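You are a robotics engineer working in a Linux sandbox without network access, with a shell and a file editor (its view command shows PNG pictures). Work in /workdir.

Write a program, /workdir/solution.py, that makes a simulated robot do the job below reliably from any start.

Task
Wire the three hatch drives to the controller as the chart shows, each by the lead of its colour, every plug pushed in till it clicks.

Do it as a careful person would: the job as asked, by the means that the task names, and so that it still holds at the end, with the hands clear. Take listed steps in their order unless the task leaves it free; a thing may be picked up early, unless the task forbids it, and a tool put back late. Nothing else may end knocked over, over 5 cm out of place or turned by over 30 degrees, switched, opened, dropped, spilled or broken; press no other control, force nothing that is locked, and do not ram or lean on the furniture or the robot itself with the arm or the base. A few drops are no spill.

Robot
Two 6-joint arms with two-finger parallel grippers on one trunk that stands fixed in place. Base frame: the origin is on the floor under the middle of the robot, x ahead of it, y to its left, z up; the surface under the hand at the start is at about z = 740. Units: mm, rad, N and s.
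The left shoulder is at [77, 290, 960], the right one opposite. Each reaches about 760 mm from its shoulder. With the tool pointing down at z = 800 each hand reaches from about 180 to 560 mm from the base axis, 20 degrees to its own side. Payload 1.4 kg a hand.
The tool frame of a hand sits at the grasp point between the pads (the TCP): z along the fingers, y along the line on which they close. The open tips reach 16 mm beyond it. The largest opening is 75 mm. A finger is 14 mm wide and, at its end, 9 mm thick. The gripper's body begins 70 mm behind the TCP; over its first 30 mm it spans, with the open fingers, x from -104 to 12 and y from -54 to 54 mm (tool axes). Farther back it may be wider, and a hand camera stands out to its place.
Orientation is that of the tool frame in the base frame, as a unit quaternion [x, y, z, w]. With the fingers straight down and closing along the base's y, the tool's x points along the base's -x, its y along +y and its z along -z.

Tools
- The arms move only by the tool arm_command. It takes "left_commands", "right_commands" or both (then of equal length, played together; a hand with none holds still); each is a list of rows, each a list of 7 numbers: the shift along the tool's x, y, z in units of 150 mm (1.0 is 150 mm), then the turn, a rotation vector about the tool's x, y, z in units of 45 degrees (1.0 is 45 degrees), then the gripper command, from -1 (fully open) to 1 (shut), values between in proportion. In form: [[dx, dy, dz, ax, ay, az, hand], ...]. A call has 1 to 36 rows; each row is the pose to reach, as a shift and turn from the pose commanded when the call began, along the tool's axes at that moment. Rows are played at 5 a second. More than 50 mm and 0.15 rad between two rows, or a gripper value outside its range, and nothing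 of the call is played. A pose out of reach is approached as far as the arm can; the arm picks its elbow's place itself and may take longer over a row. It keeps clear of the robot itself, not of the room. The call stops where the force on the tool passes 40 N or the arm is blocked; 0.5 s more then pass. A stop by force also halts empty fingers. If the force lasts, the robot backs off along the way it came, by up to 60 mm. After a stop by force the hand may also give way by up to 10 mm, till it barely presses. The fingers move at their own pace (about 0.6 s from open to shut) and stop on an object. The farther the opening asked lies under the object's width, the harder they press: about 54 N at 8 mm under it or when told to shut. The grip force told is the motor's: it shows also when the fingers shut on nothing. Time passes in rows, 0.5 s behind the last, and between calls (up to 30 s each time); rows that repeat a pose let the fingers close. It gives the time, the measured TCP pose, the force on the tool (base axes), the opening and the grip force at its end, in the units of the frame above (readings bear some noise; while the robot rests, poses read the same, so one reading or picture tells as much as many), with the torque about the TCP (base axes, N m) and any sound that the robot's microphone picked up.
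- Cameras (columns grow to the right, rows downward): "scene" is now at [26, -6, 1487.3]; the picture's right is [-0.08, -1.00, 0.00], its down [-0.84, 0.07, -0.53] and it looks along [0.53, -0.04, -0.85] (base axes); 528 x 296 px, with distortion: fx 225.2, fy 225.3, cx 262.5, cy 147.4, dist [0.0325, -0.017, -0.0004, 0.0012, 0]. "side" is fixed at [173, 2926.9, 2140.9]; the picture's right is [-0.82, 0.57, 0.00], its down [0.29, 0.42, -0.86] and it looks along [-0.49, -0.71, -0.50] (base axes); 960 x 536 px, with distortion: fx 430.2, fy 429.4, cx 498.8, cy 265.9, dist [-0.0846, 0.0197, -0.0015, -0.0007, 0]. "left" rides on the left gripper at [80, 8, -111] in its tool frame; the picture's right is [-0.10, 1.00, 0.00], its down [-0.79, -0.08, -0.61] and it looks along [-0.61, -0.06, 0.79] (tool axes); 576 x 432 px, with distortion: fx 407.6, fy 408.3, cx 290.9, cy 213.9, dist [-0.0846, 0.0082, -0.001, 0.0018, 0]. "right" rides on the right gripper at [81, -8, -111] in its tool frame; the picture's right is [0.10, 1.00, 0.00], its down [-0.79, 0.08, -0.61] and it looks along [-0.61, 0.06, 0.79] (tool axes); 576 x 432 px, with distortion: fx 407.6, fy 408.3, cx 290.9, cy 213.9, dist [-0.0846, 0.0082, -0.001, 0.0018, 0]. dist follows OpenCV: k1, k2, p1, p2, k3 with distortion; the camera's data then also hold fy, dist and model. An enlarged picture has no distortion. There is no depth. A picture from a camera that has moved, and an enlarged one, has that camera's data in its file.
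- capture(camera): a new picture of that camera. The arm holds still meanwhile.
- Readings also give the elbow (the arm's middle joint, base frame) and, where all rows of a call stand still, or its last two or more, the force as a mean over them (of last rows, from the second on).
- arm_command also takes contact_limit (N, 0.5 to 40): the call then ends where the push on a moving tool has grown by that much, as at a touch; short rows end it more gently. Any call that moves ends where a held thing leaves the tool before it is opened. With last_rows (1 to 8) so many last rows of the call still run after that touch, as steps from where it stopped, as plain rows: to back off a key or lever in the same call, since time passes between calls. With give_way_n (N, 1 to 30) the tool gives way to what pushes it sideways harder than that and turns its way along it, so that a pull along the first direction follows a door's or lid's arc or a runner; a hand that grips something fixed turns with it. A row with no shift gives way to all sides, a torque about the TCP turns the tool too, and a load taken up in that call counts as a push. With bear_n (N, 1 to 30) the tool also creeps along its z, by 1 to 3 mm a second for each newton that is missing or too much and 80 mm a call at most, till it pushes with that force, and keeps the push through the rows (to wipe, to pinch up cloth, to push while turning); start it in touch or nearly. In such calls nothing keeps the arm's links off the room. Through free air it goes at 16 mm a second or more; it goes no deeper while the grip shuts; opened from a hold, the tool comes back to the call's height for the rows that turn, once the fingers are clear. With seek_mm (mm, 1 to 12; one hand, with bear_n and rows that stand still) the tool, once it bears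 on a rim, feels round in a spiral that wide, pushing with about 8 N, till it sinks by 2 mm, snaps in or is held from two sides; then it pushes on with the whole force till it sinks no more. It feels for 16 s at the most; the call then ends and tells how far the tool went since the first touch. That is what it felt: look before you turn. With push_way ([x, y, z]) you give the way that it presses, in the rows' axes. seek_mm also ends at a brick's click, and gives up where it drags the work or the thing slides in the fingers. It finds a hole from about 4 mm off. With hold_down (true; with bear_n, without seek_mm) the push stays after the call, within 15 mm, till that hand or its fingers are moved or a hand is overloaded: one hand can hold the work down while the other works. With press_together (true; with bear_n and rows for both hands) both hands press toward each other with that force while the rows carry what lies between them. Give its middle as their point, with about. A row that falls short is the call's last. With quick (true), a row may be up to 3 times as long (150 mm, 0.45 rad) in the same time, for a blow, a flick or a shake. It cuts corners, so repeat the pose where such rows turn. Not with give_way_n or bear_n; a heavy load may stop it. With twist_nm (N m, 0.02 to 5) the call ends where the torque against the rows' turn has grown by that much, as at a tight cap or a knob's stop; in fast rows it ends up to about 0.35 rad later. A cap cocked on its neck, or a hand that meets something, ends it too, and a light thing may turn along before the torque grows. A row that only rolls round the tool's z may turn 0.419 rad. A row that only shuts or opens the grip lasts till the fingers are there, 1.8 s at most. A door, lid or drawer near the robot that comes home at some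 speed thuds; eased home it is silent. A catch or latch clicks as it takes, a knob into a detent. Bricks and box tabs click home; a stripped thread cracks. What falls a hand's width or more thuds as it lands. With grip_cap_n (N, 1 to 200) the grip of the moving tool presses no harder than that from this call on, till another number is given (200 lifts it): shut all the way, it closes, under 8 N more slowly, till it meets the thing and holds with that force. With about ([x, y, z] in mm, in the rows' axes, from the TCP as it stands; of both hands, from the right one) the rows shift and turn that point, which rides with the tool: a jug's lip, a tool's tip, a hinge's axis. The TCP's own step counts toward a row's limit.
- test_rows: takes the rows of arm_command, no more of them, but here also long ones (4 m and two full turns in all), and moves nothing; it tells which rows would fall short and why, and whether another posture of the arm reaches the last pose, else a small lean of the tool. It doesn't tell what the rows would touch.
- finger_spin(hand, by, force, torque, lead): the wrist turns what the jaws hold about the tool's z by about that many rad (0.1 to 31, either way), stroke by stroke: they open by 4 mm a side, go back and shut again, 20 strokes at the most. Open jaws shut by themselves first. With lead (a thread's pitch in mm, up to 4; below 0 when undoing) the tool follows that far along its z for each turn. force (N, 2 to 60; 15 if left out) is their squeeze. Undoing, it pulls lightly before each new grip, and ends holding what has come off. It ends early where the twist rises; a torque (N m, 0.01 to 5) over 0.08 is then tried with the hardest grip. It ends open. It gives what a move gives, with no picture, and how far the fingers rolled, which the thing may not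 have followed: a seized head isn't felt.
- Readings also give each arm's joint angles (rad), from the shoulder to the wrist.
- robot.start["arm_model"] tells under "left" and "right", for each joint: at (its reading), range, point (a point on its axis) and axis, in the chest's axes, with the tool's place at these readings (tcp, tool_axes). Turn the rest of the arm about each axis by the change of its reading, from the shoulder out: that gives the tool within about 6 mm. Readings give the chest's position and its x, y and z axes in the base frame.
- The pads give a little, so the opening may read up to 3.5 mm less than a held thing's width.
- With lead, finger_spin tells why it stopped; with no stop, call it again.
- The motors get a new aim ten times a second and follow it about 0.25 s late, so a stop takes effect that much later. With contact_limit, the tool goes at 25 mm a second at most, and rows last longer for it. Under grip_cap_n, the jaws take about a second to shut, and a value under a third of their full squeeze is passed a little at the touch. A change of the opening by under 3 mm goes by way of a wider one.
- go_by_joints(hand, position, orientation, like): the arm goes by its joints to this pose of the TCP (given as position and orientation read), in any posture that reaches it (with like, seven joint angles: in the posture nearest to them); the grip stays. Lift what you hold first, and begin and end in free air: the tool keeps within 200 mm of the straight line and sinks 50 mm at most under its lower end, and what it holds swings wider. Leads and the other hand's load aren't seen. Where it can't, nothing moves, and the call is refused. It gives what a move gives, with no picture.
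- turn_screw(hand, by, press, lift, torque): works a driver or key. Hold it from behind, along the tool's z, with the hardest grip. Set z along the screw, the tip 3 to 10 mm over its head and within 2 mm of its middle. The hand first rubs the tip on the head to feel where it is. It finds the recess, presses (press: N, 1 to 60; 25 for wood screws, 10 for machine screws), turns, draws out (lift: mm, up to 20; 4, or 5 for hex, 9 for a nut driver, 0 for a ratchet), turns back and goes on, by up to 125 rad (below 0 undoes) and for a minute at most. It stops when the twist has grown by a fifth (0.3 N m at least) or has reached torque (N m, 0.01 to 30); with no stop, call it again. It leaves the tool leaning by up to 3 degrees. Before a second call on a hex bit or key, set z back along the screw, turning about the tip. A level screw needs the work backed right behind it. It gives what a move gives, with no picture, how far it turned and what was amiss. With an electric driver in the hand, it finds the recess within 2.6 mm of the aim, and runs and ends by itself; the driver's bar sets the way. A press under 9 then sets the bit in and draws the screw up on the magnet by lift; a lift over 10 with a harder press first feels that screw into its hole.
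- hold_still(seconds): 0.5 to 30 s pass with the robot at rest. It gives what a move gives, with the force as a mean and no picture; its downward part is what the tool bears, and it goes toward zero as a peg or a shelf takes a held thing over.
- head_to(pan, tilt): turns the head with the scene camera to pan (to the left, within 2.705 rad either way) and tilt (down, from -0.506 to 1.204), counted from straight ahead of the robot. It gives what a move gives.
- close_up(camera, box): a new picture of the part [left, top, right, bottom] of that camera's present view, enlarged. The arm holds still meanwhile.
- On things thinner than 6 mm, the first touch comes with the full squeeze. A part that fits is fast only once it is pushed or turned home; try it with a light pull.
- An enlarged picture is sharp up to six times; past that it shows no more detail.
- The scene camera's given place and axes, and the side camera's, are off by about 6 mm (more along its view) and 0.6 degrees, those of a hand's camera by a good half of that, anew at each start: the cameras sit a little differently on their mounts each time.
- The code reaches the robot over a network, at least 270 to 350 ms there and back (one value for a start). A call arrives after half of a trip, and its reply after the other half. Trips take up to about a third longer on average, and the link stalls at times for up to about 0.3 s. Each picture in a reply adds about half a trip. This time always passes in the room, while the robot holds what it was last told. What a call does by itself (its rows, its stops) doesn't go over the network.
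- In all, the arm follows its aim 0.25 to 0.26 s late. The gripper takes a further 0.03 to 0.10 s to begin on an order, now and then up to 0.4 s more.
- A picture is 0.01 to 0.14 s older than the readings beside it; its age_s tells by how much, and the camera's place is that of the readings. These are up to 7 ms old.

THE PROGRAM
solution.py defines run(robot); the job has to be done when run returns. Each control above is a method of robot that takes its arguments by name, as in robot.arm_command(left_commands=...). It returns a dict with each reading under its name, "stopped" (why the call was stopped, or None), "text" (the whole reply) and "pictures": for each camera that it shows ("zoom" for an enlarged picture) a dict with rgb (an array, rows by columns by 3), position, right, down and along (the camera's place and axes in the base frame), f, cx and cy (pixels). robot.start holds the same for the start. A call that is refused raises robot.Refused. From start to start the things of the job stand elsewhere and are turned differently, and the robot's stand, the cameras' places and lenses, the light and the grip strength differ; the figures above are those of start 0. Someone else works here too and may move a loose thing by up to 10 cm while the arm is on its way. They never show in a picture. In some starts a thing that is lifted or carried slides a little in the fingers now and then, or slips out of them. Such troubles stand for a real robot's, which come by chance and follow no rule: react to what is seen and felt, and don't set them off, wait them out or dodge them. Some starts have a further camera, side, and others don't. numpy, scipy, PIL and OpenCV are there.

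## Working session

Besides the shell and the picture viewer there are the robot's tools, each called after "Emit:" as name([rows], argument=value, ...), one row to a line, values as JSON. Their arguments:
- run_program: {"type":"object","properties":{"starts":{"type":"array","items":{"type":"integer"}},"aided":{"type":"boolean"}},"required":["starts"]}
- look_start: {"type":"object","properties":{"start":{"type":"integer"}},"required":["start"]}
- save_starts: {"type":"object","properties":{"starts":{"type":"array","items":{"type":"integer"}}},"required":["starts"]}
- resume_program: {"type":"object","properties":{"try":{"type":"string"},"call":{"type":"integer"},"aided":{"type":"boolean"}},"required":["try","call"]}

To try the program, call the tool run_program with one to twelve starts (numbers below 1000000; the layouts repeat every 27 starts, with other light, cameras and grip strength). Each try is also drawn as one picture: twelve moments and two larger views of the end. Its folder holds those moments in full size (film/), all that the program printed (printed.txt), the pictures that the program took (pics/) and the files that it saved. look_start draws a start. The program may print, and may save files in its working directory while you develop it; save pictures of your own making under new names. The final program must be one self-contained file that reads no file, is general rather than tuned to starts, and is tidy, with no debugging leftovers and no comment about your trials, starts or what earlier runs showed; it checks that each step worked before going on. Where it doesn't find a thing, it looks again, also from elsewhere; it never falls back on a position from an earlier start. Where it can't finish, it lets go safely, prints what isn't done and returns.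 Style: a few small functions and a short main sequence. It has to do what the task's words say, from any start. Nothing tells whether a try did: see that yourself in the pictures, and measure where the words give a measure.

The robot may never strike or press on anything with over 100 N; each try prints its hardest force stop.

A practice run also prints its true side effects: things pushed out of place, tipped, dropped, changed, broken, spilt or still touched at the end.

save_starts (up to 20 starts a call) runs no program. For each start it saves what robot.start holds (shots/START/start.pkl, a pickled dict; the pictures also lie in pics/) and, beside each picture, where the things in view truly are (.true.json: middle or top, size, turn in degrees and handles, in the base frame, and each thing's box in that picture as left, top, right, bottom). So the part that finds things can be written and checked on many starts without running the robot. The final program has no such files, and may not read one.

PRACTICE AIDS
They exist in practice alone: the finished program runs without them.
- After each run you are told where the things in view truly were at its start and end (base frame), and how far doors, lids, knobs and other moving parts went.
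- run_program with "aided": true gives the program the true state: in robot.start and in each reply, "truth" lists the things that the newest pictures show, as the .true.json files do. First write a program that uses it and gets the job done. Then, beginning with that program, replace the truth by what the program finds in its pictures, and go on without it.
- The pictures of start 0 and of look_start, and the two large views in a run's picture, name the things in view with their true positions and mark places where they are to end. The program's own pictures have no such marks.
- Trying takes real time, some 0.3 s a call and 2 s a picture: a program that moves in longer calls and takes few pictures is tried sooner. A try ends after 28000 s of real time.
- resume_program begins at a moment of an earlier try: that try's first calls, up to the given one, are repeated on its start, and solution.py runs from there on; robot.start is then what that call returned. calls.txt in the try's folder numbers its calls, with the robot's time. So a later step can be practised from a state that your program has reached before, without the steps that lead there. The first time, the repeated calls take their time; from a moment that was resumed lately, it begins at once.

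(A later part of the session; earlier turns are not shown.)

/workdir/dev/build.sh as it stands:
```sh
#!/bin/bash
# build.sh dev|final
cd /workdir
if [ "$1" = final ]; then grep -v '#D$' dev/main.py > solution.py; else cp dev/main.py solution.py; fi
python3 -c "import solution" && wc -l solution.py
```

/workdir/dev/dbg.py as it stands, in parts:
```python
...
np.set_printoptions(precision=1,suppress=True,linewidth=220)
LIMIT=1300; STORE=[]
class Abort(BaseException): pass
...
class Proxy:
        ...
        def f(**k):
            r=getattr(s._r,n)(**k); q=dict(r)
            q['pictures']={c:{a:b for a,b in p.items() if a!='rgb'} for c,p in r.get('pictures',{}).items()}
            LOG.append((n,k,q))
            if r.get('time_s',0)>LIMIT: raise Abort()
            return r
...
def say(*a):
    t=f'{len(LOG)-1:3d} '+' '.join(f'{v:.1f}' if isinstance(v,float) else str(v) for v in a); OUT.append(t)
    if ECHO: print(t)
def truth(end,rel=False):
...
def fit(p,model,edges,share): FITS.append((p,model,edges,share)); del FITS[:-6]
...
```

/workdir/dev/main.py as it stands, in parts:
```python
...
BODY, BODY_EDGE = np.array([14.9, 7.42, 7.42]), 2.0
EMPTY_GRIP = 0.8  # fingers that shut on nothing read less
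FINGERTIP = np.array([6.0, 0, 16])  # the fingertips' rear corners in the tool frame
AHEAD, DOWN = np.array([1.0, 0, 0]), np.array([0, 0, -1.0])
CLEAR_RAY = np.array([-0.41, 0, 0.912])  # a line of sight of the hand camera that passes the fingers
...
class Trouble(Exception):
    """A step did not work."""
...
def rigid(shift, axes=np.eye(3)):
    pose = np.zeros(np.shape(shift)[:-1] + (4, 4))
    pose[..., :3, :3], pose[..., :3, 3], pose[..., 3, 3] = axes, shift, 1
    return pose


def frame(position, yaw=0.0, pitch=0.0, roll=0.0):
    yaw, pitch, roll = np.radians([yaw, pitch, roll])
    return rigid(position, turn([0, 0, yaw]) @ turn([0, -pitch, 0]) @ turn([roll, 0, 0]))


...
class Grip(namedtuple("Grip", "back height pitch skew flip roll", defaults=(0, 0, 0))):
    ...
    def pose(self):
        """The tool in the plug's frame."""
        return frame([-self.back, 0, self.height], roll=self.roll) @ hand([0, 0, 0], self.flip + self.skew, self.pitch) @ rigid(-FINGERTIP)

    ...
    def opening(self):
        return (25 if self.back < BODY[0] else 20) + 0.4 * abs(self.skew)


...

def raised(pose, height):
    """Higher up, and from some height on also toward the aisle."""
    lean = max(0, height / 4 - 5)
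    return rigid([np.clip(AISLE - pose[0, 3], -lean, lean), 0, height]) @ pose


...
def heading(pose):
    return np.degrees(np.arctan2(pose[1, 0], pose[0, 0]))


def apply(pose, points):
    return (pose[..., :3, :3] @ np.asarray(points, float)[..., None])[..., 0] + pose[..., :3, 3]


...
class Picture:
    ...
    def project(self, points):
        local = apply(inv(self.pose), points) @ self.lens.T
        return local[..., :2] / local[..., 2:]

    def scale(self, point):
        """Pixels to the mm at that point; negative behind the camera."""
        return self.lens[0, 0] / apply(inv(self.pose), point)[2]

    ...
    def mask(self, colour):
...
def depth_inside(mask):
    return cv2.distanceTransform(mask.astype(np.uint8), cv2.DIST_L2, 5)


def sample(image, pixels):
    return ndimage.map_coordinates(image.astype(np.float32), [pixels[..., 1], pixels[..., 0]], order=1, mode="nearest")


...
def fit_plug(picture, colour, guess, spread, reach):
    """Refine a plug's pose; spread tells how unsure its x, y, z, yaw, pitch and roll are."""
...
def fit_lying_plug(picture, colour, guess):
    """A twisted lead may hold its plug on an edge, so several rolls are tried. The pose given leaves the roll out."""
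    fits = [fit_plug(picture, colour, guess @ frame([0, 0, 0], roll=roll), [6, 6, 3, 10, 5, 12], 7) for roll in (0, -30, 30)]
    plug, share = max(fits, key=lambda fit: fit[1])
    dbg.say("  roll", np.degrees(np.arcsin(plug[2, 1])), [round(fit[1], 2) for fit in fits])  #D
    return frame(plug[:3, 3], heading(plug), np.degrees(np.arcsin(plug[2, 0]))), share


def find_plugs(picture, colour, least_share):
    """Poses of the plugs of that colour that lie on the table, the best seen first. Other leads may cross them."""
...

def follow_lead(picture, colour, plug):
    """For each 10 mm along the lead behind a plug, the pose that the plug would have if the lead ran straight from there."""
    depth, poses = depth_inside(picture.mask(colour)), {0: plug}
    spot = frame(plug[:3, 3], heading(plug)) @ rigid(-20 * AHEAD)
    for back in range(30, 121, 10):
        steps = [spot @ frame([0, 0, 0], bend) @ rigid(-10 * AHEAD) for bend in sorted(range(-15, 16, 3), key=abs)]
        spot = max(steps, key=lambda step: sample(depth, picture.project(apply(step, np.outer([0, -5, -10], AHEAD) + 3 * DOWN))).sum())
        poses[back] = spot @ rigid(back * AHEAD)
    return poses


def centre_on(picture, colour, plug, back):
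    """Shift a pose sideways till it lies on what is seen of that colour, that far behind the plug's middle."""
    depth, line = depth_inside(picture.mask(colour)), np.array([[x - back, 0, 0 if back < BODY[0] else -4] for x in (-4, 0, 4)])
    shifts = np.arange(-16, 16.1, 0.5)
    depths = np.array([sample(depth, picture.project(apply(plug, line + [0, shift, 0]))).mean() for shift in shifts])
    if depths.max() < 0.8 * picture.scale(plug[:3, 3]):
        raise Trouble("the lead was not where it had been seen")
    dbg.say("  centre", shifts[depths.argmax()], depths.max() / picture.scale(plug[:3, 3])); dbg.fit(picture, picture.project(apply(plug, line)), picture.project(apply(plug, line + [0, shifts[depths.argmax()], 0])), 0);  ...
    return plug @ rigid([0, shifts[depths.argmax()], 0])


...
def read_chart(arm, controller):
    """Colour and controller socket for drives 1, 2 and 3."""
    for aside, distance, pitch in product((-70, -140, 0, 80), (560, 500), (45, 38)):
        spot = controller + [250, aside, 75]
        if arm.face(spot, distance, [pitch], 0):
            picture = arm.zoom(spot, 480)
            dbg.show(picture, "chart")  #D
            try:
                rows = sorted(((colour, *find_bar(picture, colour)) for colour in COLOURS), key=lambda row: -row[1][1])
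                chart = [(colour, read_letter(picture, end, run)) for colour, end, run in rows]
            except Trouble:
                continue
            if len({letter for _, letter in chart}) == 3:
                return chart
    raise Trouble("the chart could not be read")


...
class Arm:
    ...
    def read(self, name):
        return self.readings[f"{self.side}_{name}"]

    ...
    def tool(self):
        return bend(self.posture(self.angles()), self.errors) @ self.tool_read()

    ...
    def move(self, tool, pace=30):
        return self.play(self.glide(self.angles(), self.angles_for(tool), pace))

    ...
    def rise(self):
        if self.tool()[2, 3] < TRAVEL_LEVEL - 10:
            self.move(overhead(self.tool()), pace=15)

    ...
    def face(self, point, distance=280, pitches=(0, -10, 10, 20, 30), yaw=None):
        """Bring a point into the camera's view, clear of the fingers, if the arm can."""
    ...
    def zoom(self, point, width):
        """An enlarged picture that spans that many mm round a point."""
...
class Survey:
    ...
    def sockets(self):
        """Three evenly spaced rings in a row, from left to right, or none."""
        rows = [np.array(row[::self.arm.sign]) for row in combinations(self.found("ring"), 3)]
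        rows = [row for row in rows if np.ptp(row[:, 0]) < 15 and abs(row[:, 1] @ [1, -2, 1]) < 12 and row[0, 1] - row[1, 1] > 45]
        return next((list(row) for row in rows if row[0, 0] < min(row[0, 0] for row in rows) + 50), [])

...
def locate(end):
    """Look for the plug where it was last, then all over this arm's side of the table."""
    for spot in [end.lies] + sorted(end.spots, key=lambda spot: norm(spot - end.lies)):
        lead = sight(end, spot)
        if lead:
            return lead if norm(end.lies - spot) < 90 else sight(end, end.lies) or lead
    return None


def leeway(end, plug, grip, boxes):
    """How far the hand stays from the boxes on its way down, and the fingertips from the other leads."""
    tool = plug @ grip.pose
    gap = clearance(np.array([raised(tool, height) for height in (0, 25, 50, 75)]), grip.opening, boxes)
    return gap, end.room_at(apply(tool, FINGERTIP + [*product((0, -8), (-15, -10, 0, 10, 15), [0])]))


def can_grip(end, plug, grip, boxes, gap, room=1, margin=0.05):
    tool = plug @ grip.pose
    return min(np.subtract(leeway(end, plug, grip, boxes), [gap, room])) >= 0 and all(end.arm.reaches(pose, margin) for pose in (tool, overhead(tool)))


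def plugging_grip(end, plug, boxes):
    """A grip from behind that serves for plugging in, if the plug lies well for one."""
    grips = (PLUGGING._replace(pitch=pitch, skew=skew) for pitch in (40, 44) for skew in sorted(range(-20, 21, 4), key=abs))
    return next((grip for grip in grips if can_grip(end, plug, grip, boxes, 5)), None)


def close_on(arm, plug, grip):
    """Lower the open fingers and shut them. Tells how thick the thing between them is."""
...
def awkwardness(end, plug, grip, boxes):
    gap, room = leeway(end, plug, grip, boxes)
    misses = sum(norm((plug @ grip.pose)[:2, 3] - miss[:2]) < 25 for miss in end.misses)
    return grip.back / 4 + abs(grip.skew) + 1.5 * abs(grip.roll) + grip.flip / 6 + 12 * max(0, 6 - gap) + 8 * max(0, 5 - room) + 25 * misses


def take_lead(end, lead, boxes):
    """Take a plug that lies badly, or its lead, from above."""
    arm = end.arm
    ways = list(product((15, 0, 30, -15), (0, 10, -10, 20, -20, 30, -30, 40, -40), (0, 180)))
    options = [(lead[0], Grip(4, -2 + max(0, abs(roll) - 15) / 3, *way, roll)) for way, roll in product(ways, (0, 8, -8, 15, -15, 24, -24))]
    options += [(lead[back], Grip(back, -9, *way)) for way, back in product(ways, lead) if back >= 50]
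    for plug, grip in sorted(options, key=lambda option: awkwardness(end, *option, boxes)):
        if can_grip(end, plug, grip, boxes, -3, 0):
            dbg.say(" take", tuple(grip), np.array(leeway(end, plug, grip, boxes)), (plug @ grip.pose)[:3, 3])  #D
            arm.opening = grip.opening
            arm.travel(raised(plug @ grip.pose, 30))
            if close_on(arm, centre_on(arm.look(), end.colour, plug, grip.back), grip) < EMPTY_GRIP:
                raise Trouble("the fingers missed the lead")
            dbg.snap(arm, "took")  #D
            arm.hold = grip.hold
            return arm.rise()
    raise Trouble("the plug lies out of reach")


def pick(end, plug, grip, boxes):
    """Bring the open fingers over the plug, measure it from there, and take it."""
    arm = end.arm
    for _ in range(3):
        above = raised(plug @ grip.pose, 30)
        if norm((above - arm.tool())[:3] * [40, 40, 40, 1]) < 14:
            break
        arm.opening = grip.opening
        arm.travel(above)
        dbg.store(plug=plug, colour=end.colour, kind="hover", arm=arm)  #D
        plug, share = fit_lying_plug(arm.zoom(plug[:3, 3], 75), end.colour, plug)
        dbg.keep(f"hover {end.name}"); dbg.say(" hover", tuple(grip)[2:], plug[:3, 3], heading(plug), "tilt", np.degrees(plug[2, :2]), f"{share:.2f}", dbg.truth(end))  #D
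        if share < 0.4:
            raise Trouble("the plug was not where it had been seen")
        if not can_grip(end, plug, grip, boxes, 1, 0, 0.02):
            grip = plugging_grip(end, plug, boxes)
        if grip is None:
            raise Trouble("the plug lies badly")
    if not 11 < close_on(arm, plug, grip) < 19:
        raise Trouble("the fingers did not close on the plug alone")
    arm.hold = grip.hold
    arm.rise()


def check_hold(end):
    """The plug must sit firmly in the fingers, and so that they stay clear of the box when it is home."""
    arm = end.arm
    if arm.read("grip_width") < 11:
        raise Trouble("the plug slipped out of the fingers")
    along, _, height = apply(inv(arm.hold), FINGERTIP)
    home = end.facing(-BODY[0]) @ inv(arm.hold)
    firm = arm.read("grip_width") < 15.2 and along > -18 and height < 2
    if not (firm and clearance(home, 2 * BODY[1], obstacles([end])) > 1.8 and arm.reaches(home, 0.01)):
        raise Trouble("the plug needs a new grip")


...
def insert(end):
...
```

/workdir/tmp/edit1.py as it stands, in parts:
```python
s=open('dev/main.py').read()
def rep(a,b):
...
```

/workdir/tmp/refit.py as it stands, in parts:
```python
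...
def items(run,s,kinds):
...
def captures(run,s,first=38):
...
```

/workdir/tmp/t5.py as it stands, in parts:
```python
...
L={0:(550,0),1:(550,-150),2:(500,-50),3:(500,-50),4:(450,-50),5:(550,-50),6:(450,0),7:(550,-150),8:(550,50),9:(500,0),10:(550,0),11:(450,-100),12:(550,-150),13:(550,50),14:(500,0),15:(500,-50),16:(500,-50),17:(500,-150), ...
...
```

```bash
cd /workdir; cp dev/main.py dev/main_030.py; cat > tmp/edit2.py <<'E'
s=open('dev/main.py').read()
def rep(a,b):
    global s
    assert s.count(a)==1,(s.count(a),a)
    s=s.replace(a,b)
rep('''EMPTY_GRIP = 0.8  # fingers that shut on nothing read less
''','''EMPTY_GRIP = 0.8  # fingers that shut on nothing read less
SQUARE_GRIP = (11.0, 15.2)  # what they read on the flats of a plug
''')
rep('''        return (25 if self.back < BODY[0] else 20) + 0.4 * abs(self.skew)''','''        return (25 if self.back < BODY[0] else 17) + 0.4 * abs(self.skew)''')
rep('''def raised(pose, height):
    """Higher up, and from some height on also toward the aisle."""
    lean = max(0, height / 4 - 5)
    return''','''def raised(pose, height, lean=0):
    """Higher up, and toward the aisle: by lean, or the more the higher it is."""
    lean = max(lean, height / 4 - 5)
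    return''')
rep('''    """A twisted lead may hold its plug on an edge, so several rolls are tried. The pose given leaves the roll out."""
    fits = [fit_plug(picture, colour, guess @ frame([0, 0, 0], roll=roll), [6, 6, 3, 10, 5, 12], 7) for roll in (0, -30, 30)]
    plug, share = max(fits, key=lambda fit: fit[1])
    dbg.say("  roll", np.degrees(np.arcsin(plug[2, 1])), [round(fit[1], 2) for fit in fits])  #D
    return frame(plug[:3, 3], heading(plug), np.degrees(np.arcsin(plug[2, 0]))), share
''','''    """A twisted lead may hold its plug on an edge, so several rolls are tried. The roll is given apart from the pose."""
    fits = [fit_plug(picture, colour, guess @ frame([0, 0, 0], roll=roll), [6, 6, 3, 10, 5, 12], 7) for roll in (0, -24, 24, 45)]
    plug, share = max(fits, key=lambda fit: fit[1])
    pitch, roll = np.degrees(np.arcsin(plug[2, :2]))
    dbg.say("  roll", (roll + 45) % 90 - 45, [round(fit[1], 2) for fit in fits])  #D
    return frame(plug[:3, 3], heading(plug), pitch), (roll + 45) % 90 - 45, share
''')
a=s.index('def follow_lead'); b=s.index('def centre_on')
s=s[:a]+'''def follow_lead(picture, colour, plug):
    """For each 10 mm of lead seen behind a plug, the pose that the plug would have if the lead ran straight from there."""
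    depth, poses = depth_inside(picture.mask(colour)), {0: plug}
    spot = frame(plug[:3, 3], heading(plug)) @ rigid(-20 * AHEAD)

    def thickness(pose, *along):
        return sample(depth, picture.project(apply(pose, np.outer(along, AHEAD) + 3 * DOWN))).mean() / picture.scale(pose[:3, 3])
    for back in range(30, 181, 10):
        steps = {bend: spot @ frame([0, 0, 0], bend) @ rigid(-10 * AHEAD) for bend in range(-48, 49, 4)}
        spot = steps[max(steps, key=lambda bend: thickness(steps[bend], 2, -2, -6) - abs(bend) / 100)]
        if min(thickness(spot, 4), thickness(spot, -4)) > 0.6:
            poses[back] = spot @ rigid(back * AHEAD)
    return poses


'''+s[b:]
rep('''    for aside, distance, pitch in product((-70, -140, 0, 80), (560, 500), (45, 38)):
        spot = controller + [250, aside, 75]
        if arm.face(spot, distance, [pitch], 0):
            picture = arm.zoom(spot, 480)
''','''    for (distance, height), aside in product(((680, 95), (600, 120), (560, 70)), (-85, -150, -20, 60)):
        spot = controller + [250, aside, height]
        if arm.face(spot, distance, (38, 45, 32), 0):
            picture = arm.zoom(spot, 560)
''')
rep('(-15, -10, 0, 10, 15), [0])]))','(-14, -8, 0, 8, 14), [0])]))')
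rep('8 * max(0, 5 - room)','12 * max(0, 5 - room)')
rep('''    """Take a plug that lies badly, or its lead, from above."""''','''    """Take a plug that lies badly, or its lead, from above, and draw it out from under the sockets."""''')
rep('''            arm.hold = grip.hold
            return arm.rise()
''','''            arm.hold = grip.hold
            arm.move(raised(arm.tool(), 10, lean=35), pace=10)
            return arm.rise()
''')
rep('''        plug, share = fit_lying_plug(''','''        plug, roll, share = fit_lying_plug(''')
rep('''        if not can_grip(end, plug, grip, boxes, 1, 0, 0.02):
            grip = plugging_grip(end, plug, boxes)
        if grip is None:
            raise Trouble("the plug lies badly")
    if not 11 < close_on(arm, plug, grip) < 19:
        raise Trouble("the fingers did not close on the plug alone")
''','''        rolled = grip._replace(roll=np.clip(roll - np.clip(roll, -17, 17), -20, 20))
        grip = rolled if can_grip(end, plug, rolled, boxes, 1, 0, 0.02) else plugging_grip(end, plug, boxes)
        if grip is None:
            raise Trouble("the plug lies badly")
    if not SQUARE_GRIP[0] < close_on(arm, plug, grip) < SQUARE_GRIP[1]:
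        raise Trouble("the fingers did not close squarely on the plug")
''')
rep('''    if arm.read("grip_width") < 11:''','''    if arm.read("grip_width") < SQUARE_GRIP[0]:''')
rep('''arm.read("grip_width") < 15.2 and''','''arm.read("grip_width") < SQUARE_GRIP[1] and''')
open('dev/main.py','w').write(s)
E
python3 tmp/edit2.py; cat > tmp/fl.py <<'E'
import sys; sys.path.insert(0,'tmp')
from refit import *
want={63:{175:'yellow',192:'yellow',207:'yellow',323:'blue',343:'blue',350:'blue',410:'blue',147:'red'},78:{83:'blue',103:'blue',114:'blue',121:'blue',59:'blue',44:'red',267:'yellow',284:'yellow',221:'yellow'}}
for s,W in want.items():
  for i,a,p,T in captures('030',s):
    if i in W:
        F=[f for f in find_plugs(p,W[i],0.4) if f[0,3]<L[s%27][0]-12]
        if not F: print('none',s,i); continue
        lead=follow_lead(p,W[i],F[0]); im=p.rgb[...,::-1].copy()
        for b,q in lead.items():
            u=p.project(apply(q,[[-b,-4,-3],[-b,4,-3]])).astype(int); cv2.line(im,tuple(u[0].tolist()),tuple(u[1].tolist()),(0,255,0),1)
        dbg.TILES.append(im[:250])
t=dbg.TILES[:18]; t+=[t[0]*0]*(-len(t)%3); cv2.imwrite('tmp/m.png',np.vstack([np.hstack(t[i:i+3]) for i in range(0,len(t),3)]))
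E
python3 tmp/fl.py
```

```text
none 78 221
```

View /workdir/tmp/m.png

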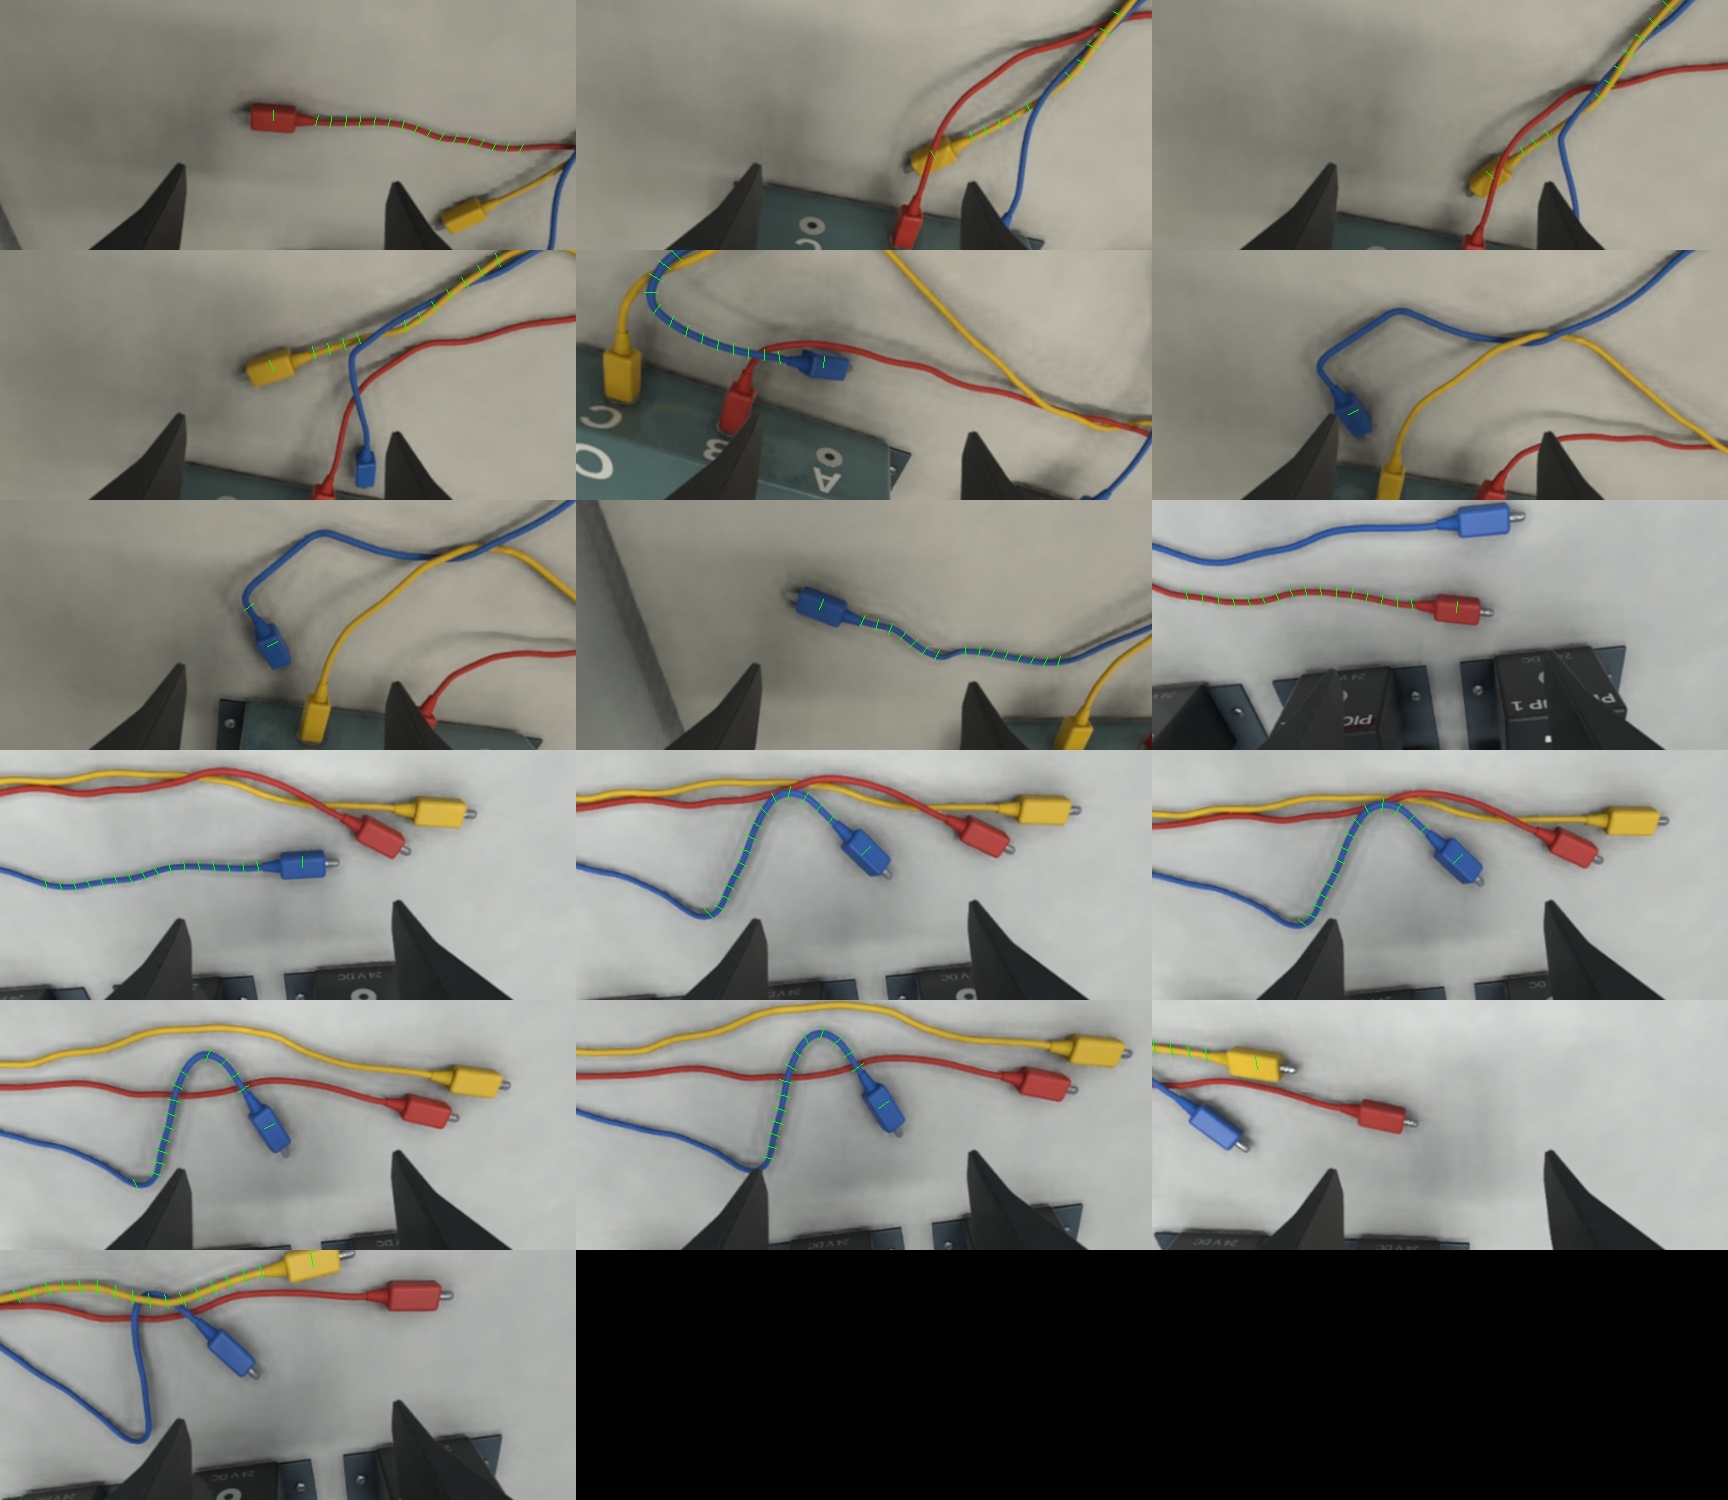

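```bash
cd /workdir; sed -i 's/for bend in range(-48, 49, 4)}/for bend in range(-72, 73, 4)}/; s/return lead if norm(end.lies - spot) < 90 else/return lead if norm(end.lies - spot) < 50 else/' dev/main.py; python3 tmp/fl.py; sed -i "s/^    if ECHO: print(t)/    if ECHO: print(t)\n    if STOP and a[0]==STOP: raise Abort()/; s/^LIMIT=1300; /STOP='chart'; LIMIT=1500; /" dev/dbg.py; bash dev/build.sh dev
```

```text
none 78 221
1020 solution.py
```

Emit:
run_program(starts=[28,13,25,34,51,3,37,53,41,38,22,2], aided=true)

```text
start 28: the program ran to its end; ended at 114 s after 37 calls; force stops 0; side effects: none; picture: runs/031_start28/film.png
truly, at the start (base frame, mm): red lead middle [463.0, -164.0, 744.0]; red plug middle [522.0, 133.0, 747.0], turned 144.0 degrees; red plug middle [427.0, -464.0, 747.0], turned 132.0 degrees; yellow lead middle [374.0, -51.0, 743.0]; yellow plug middle [413.0, 251.0, 747.0], turned -53.0 degrees; yellow plug middle [341.0, -353.0, 747.0], turned 122.0 degrees; blue lead middle [473.0, -144.0, 743.0]; blue plug middle [456.0, 159.0, 747.0], turned -17.0 degrees; blue plug middle [490.0, -445.0, 747.0], turned -109.0 degrees
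truly, at the end (base frame, mm): red lead middle [463.0, -164.0, 744.0]; red plug middle [522.0, 133.0, 747.0], turned 144.0 degrees; red plug middle [427.0, -464.0, 747.0], turned 132.0 degrees; yellow lead middle [374.0, -51.0, 743.0]; yellow plug middle [413.0, 251.0, 747.0], turned -53.0 degrees; yellow plug middle [341.0, -353.0, 747.0], turned 122.0 degrees; blue lead middle [473.0, -144.0, 743.0]; blue plug middle [456.0, 159.0, 747.0], turned -17.0 degrees; blue plug middle [490.0, -445.0, 747.0], turned -109.0 degrees
ABORT

start 13: the program ran to its end; ended at 114 s after 37 calls; force stops 0; side effects: none; picture: runs/031_start13/film.png
truly, at the start (base frame, mm): red lead middle [399.0, 12.0, 743.0]; red plug middle [413.0, 303.0, 747.0], turned -118.0 degrees; red plug middle [381.0, -285.0, 747.0], turned -104.0 degrees; yellow lead middle [392.0, 99.0, 744.0]; yellow plug middle [426.0, -202.0, 747.0], turned -144.0 degrees; blue lead middle [515.0, 71.0, 743.0]; blue plug middle [504.0, 374.0, 747.0], turned -60.0 degrees; blue plug middle [520.0, -233.0, 747.0], turned -122.0 degrees
truly, at the end (base frame, mm): red lead middle [399.0, 12.0, 743.0]; red plug middle [413.0, 303.0, 747.0], turned -118.0 degrees; red plug middle [381.0, -285.0, 747.0], turned -104.0 degrees; yellow lead middle [392.0, 99.0, 744.0]; yellow plug middle [367.0, 401.0, 747.0], turned -28.0 degrees; blue lead middle [515.0, 71.0, 743.0]; blue plug middle [504.0, 374.0, 747.0], turned -60.0 degrees
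ABORT

start 25: the program ran to its end; ended at 111 s after 37 calls; force stops 0; side effects: none; picture: runs/031_start25/film.png
truly, at the start (base frame, mm): red lead middle [410.0, -113.0, 744.0]; red plug middle [382.0, 187.0, 747.0], turned -56.0 degrees; red plug middle [420.0, -411.0, 747.0], turned 107.0 degrees; yellow lead middle [437.0, -172.0, 744.0]; yellow plug middle [498.0, 125.0, 747.0], turned -116.0 degrees; yellow plug middle [378.0, -470.0, 747.0], turned 75.0 degrees; blue lead middle [486.0, -27.0, 743.0]; blue plug middle [444.0, 274.0, 747.0], turned 46.0 degrees; blue plug middle [524.0, -327.0, 747.0], turned 68.0 degrees
truly, at the end (base frame, mm): red lead middle [410.0, -113.0, 744.0]; red plug middle [382.0, 187.0, 747.0], turned -56.0 degrees; red plug middle [420.0, -411.0, 747.0], turned 107.0 degrees; yellow lead middle [437.0, -172.0, 744.0]; yellow plug middle [498.0, 125.0, 747.0], turned -116.0 degrees; yellow plug middle [378.0, -470.0, 747.0], turned 75.0 degrees; blue lead middle [486.0, -27.0, 743.0]; blue plug middle [444.0, 274.0, 747.0], turned 46.0 degrees; blue plug middle [524.0, -327.0, 747.0], turned 68.0 degrees
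ABORT

start 34: the program ran to its end; ended at 114 s after 37 calls; force stops 0; side effects: none; picture: runs/031_start34/film.png
truly, at the start (base frame, mm): red lead middle [406.0, -29.0, 743.0]; red plug middle [375.0, 269.0, 747.0], turned -87.0 degrees; red plug middle [426.0, -330.0, 747.0], turned -122.0 degrees; yellow lead middle [331.0, -166.0, 743.0]; yellow plug middle [317.0, 137.0, 747.0], turned -93.0 degrees; yellow plug middle [352.0, -469.0, 747.0], turned -78.0 degrees; blue lead middle [374.0, -153.0, 743.0]; blue plug middle [356.0, 147.0, 747.0], turned -82.0 degrees; blue plug middle [416.0, -450.0, 747.0], turned -90.0 degrees
truly, at the end (base frame, mm): red lead middle [406.0, -29.0, 743.0]; red plug middle [375.0, 269.0, 747.0], turned -87.0 degrees; red plug middle [426.0, -330.0, 747.0], turned -122.0 degrees; yellow lead middle [331.0, -166.0, 743.0]; yellow plug middle [317.0, 137.0, 747.0], turned -93.0 degrees; yellow plug middle [352.0, -469.0, 747.0], turned -78.0 degrees; blue lead middle [374.0, -153.0, 743.0]; blue plug middle [356.0, 147.0, 747.0], turned -82.0 degrees; blue plug middle [416.0, -450.0, 747.0], turned -90.0 degrees
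ABORT

start 51: the program ran to its end; ended at 110 s after 37 calls; force stops 0; side effects: none; picture: runs/031_start51/film.png
truly, at the start (base frame, mm): red lead middle [348.0, -26.0, 743.0]; red plug middle [412.0, 272.0, 747.0], turned 96.0 degrees; red plug middle [278.0, -321.0, 747.0], turned 111.0 degrees; yellow lead middle [281.0, 73.0, 743.0]; yellow plug middle [336.0, 372.0, 747.0], turned -56.0 degrees; yellow plug middle [232.0, -227.0, 747.0], turned 119.0 degrees; blue lead middle [347.0, -11.0, 744.0]; blue plug middle [359.0, 292.0, 747.0], turned -123.0 degrees; blue plug middle [333.0, -313.0, 747.0], turned -1.0 degrees; wiring chart middle [697.0, -275.0, 873.0], turned -88.0 degrees
truly, at the end (base frame, mm): red lead middle [348.0, -26.0, 743.0]; red plug middle [412.0, 272.0, 747.0], turned 96.0 degrees; red plug middle [278.0, -321.0, 747.0], turned 111.0 degrees; yellow lead middle [281.0, 73.0, 743.0]; yellow plug middle [336.0, 372.0, 747.0], turned -56.0 degrees; yellow plug middle [232.0, -227.0, 747.0], turned 119.0 degrees; blue lead middle [347.0, -11.0, 744.0]; blue plug middle [359.0, 292.0, 747.0], turned -123.0 degrees; blue plug middle [333.0, -313.0, 747.0], turned -1.0 degrees
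ABORT

start 3: the program ran to its end; ended at 117 s after 37 calls; force stops 0; side effects: none; picture: runs/031_start3/film.png
truly, at the start (base frame, mm): red lead middle [399.0, -88.0, 743.0]; red plug middle [346.0, 207.0, 747.0], turned -93.0 degrees; red plug middle [451.0, -383.0, 747.0], turned -101.0 degrees; yellow lead middle [297.0, -10.0, 743.0]; yellow plug middle [275.0, 292.0, 747.0], turned -42.0 degrees; yellow plug middle [325.0, -313.0, 747.0], turned 134.0 degrees; blue lead middle [434.0, -20.0, 744.0]; blue plug middle [454.0, 281.0, 747.0], turned -72.0 degrees; blue plug middle [381.0, -317.0, 747.0], turned -152.0 degrees
truly, at the end (base frame, mm): red lead middle [399.0, -88.0, 743.0]; red plug middle [346.0, 207.0, 747.0], turned -93.0 degrees; red plug middle [451.0, -383.0, 747.0], turned -101.0 degrees; yellow lead middle [297.0, -10.0, 743.0]; yellow plug middle [275.0, 292.0, 747.0], turned -42.0 degrees; yellow plug middle [325.0, -313.0, 747.0], turned 134.0 degrees; blue lead middle [434.0, -20.0, 744.0]; blue plug middle [454.0, 281.0, 747.0], turned -72.0 degrees; blue plug middle [381.0, -317.0, 747.0], turned -152.0 degrees
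ABORT

start 37: the program ran to its end; ended at 114 s after 37 calls; force stops 0; side effects: none; picture: runs/031_start37/film.png
truly, at the start (base frame, mm): red lead middle [428.0, -5.0, 743.0]; red plug middle [415.0, 299.0, 747.0], turned 158.0 degrees; red plug middle [436.0, -308.0, 747.0], turned -166.0 degrees; yellow lead middle [382.0, 153.0, 744.0]; yellow plug middle [424.0, 452.0, 747.0], turned -145.0 degrees; yellow plug middle [354.0, -147.0, 747.0], turned 118.0 degrees; blue lead middle [377.0, 24.0, 743.0]; blue plug middle [371.0, 328.0, 747.0], turned 64.0 degrees; blue plug middle [379.0, -278.0, 747.0], turned 78.0 degrees
truly, at the end (base frame, mm): red lead middle [428.0, -5.0, 743.0]; red plug middle [415.0, 299.0, 747.0], turned 158.0 degrees; red plug middle [436.0, -308.0, 747.0], turned -166.0 degrees; yellow lead middle [382.0, 153.0, 744.0]; yellow plug middle [424.0, 452.0, 747.0], turned -145.0 degrees; blue lead middle [377.0, 24.0, 743.0]; blue plug middle [371.0, 328.0, 747.0], turned 64.0 degrees; blue plug middle [379.0, -278.0, 747.0], turned 78.0 degrees
ABORT

start 53: the program ran to its end; ended at 113 s after 37 calls; force stops 0; side effects: none; picture: runs/031_start53/film.png
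truly, at the start (base frame, mm): red lead middle [310.0, 4.0, 743.0]; red plug middle [287.0, 307.0, 747.0], turned 177.0 degrees; red plug middle [328.0, -299.0, 747.0], turned -149.0 degrees; yellow lead middle [236.0, -36.0, 743.0]; blue lead middle [391.0, -57.0, 743.0]; blue plug middle [356.0, 245.0, 747.0], turned -55.0 degrees; blue plug middle [421.0, -359.0, 747.0], turned -117.0 degrees; wiring chart middle [715.0, -293.0, 873.0], turned -93.0 degrees
truly, at the end (base frame, mm): red lead middle [310.0, 4.0, 743.0]; red plug middle [287.0, 307.0, 747.0], turned 177.0 degrees; yellow lead middle [236.0, -36.0, 743.0]; yellow plug middle [240.0, 268.0, 747.0], turned -47.0 degrees; blue lead middle [391.0, -57.0, 743.0]; blue plug middle [356.0, 245.0, 747.0], turned -55.0 degrees; blue plug middle [421.0, -359.0, 747.0], turned -117.0 degrees
ABORT

start 41: the program ran to its end; ended at 117 s after 37 calls; force stops 0; side effects: none; picture: runs/031_start41/film.png
truly, at the start (base frame, mm): red lead middle [349.0, -32.0, 744.0]; red plug middle [419.0, 256.0, 747.0], turned 26.0 degrees; red plug middle [306.0, -325.0, 747.0], turned -119.0 degrees; yellow lead middle [360.0, 60.0, 743.0]; yellow plug middle [363.0, 357.0, 747.0], turned 24.0 degrees; yellow plug middle [362.0, -242.0, 747.0], turned 102.0 degrees; blue lead middle [465.0, 110.0, 743.0]; blue plug middle [448.0, 413.0, 747.0], turned -59.0 degrees; blue plug middle [477.0, -194.0, 747.0], turned -121.0 degrees
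truly, at the end (base frame, mm): red lead middle [349.0, -32.0, 744.0]; red plug middle [419.0, 256.0, 747.0], turned 26.0 degrees; yellow lead middle [360.0, 60.0, 743.0]; yellow plug middle [363.0, 357.0, 747.0], turned 24.0 degrees; yellow plug middle [362.0, -242.0, 747.0], turned 102.0 degrees; blue lead middle [465.0, 110.0, 743.0]
ABORT

start 38: the program ran to its end; ended at 113 s after 37 calls; force stops 0; side effects: none; picture: runs/031_start38/film.png
truly, at the start (base frame, mm): red lead middle [386.0, 37.0, 743.0]; red plug middle [371.0, 340.0, 747.0], turned -20.0 degrees; red plug middle [387.0, -263.0, 747.0], turned -151.0 degrees; yellow lead middle [246.0, -164.0, 743.0]; yellow plug middle [272.0, 138.0, 747.0], turned -51.0 degrees; yellow plug middle [226.0, -467.0, 747.0], turned 124.0 degrees; blue lead middle [414.0, -81.0, 744.0]; blue plug middle [410.0, 217.0, 747.0], turned -89.0 degrees; blue plug middle [377.0, -364.0, 747.0], turned -55.0 degrees; wiring chart middle [695.0, -375.0, 873.0], turned -97.0 degrees
truly, at the end (base frame, mm): red lead middle [386.0, 37.0, 743.0]; red plug middle [371.0, 340.0, 747.0], turned -20.0 degrees; red plug middle [387.0, -263.0, 747.0], turned -151.0 degrees; yellow lead middle [246.0, -164.0, 743.0]; yellow plug middle [272.0, 138.0, 747.0], turned -51.0 degrees; yellow plug middle [226.0, -467.0, 747.0], turned 124.0 degrees; blue lead middle [414.0, -81.0, 744.0]; blue plug middle [410.0, 217.0, 747.0], turned -89.0 degrees; blue plug middle [377.0, -364.0, 747.0], turned -55.0 degrees
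ABORT

start 22: the program ran to its end; ended at 116 s after 37 calls; force stops 0; side effects: none; picture: runs/031_start22/film.png
truly, at the start (base frame, mm): red lead middle [463.0, -174.0, 744.0]; red plug middle [417.0, 123.0, 747.0], turned 41.0 degrees; red plug middle [497.0, -473.0, 747.0], turned -147.0 degrees; yellow lead middle [372.0, -177.0, 743.0]; yellow plug middle [365.0, 126.0, 747.0], turned -44.0 degrees; yellow plug middle [385.0, -481.0, 747.0], turned 131.0 degrees; blue lead middle [477.0, -82.0, 743.0]; blue plug middle [466.0, 219.0, 747.0], turned -94.0 degrees; blue plug middle [466.0, -377.0, 748.0], turned -104.0 degrees
truly, at the end (base frame, mm): red lead middle [463.0, -174.0, 744.0]; red plug middle [417.0, 123.0, 747.0], turned 41.0 degrees; red plug middle [497.0, -473.0, 747.0], turned -147.0 degrees; yellow lead middle [372.0, -177.0, 743.0]; yellow plug middle [365.0, 126.0, 747.0], turned -44.0 degrees; yellow plug middle [385.0, -481.0, 747.0], turned 131.0 degrees; blue lead middle [477.0, -82.0, 743.0]; blue plug middle [466.0, 219.0, 747.0], turned -94.0 degrees; blue plug middle [466.0, -377.0, 748.0], turned -104.0 degrees
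ABORT

start 2: the program ran to its end; ended at 116 s after 39 calls; force stops 0; side effects: none; picture: runs/031_start2/film.png
truly, at the start (base frame, mm): red lead middle [369.0, -100.0, 745.0]; red plug middle [371.0, 196.0, 747.0], turned -111.0 degrees; red plug middle [325.0, -381.0, 748.0], turned -119.0 degrees; yellow lead middle [352.0, -44.0, 744.0]; yellow plug middle [280.0, 242.0, 747.0], turned -35.0 degrees; yellow plug middle [370.0, -339.0, 747.0], turned 68.0 degrees; blue lead middle [433.0, -41.0, 743.0]; blue plug middle [431.0, 263.0, 747.0], turned -62.0 degrees; blue plug middle [430.0, -344.0, 747.0], turned -124.0 degrees
truly, at the end (base frame, mm): red lead middle [369.0, -100.0, 745.0]; red plug middle [371.0, 196.0, 747.0], turned -111.0 degrees; yellow lead middle [352.0, -44.0, 744.0]; yellow plug middle [280.0, 242.0, 747.0], turned -35.0 degrees; blue lead middle [433.0, -41.0, 743.0]; blue plug middle [431.0, 263.0, 747.0], turned -62.0 degrees; blue plug middle [430.0, -344.0, 747.0], turned -124.0 degrees
ABORT
```

```bash
cd /workdir; sed -i "s/^STOP='chart'; /STOP=None; /" dev/dbg.py; grep -h ' chart ' runs/031_*/trace.txt | sort | uniq -c; python3 - <<'E'
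import glob,cv2,numpy as np
T=[cv2.imread(f)[:288,:384] for f in sorted(glob.glob('/workdir/runs/031_*/dbg0.jpg'))]
cv2.imwrite('/workdir/tmp/m.png',np.vstack([np.hstack(T[i:i+4]) for i in range(0,12,4)]))
E
```

```text
     11  37 chart [('red', 'B'), ('yellow', 'C'), ('blue', 'A')]
      1  39 chart [('red', 'B'), ('yellow', 'C'), ('blue', 'A')]
```

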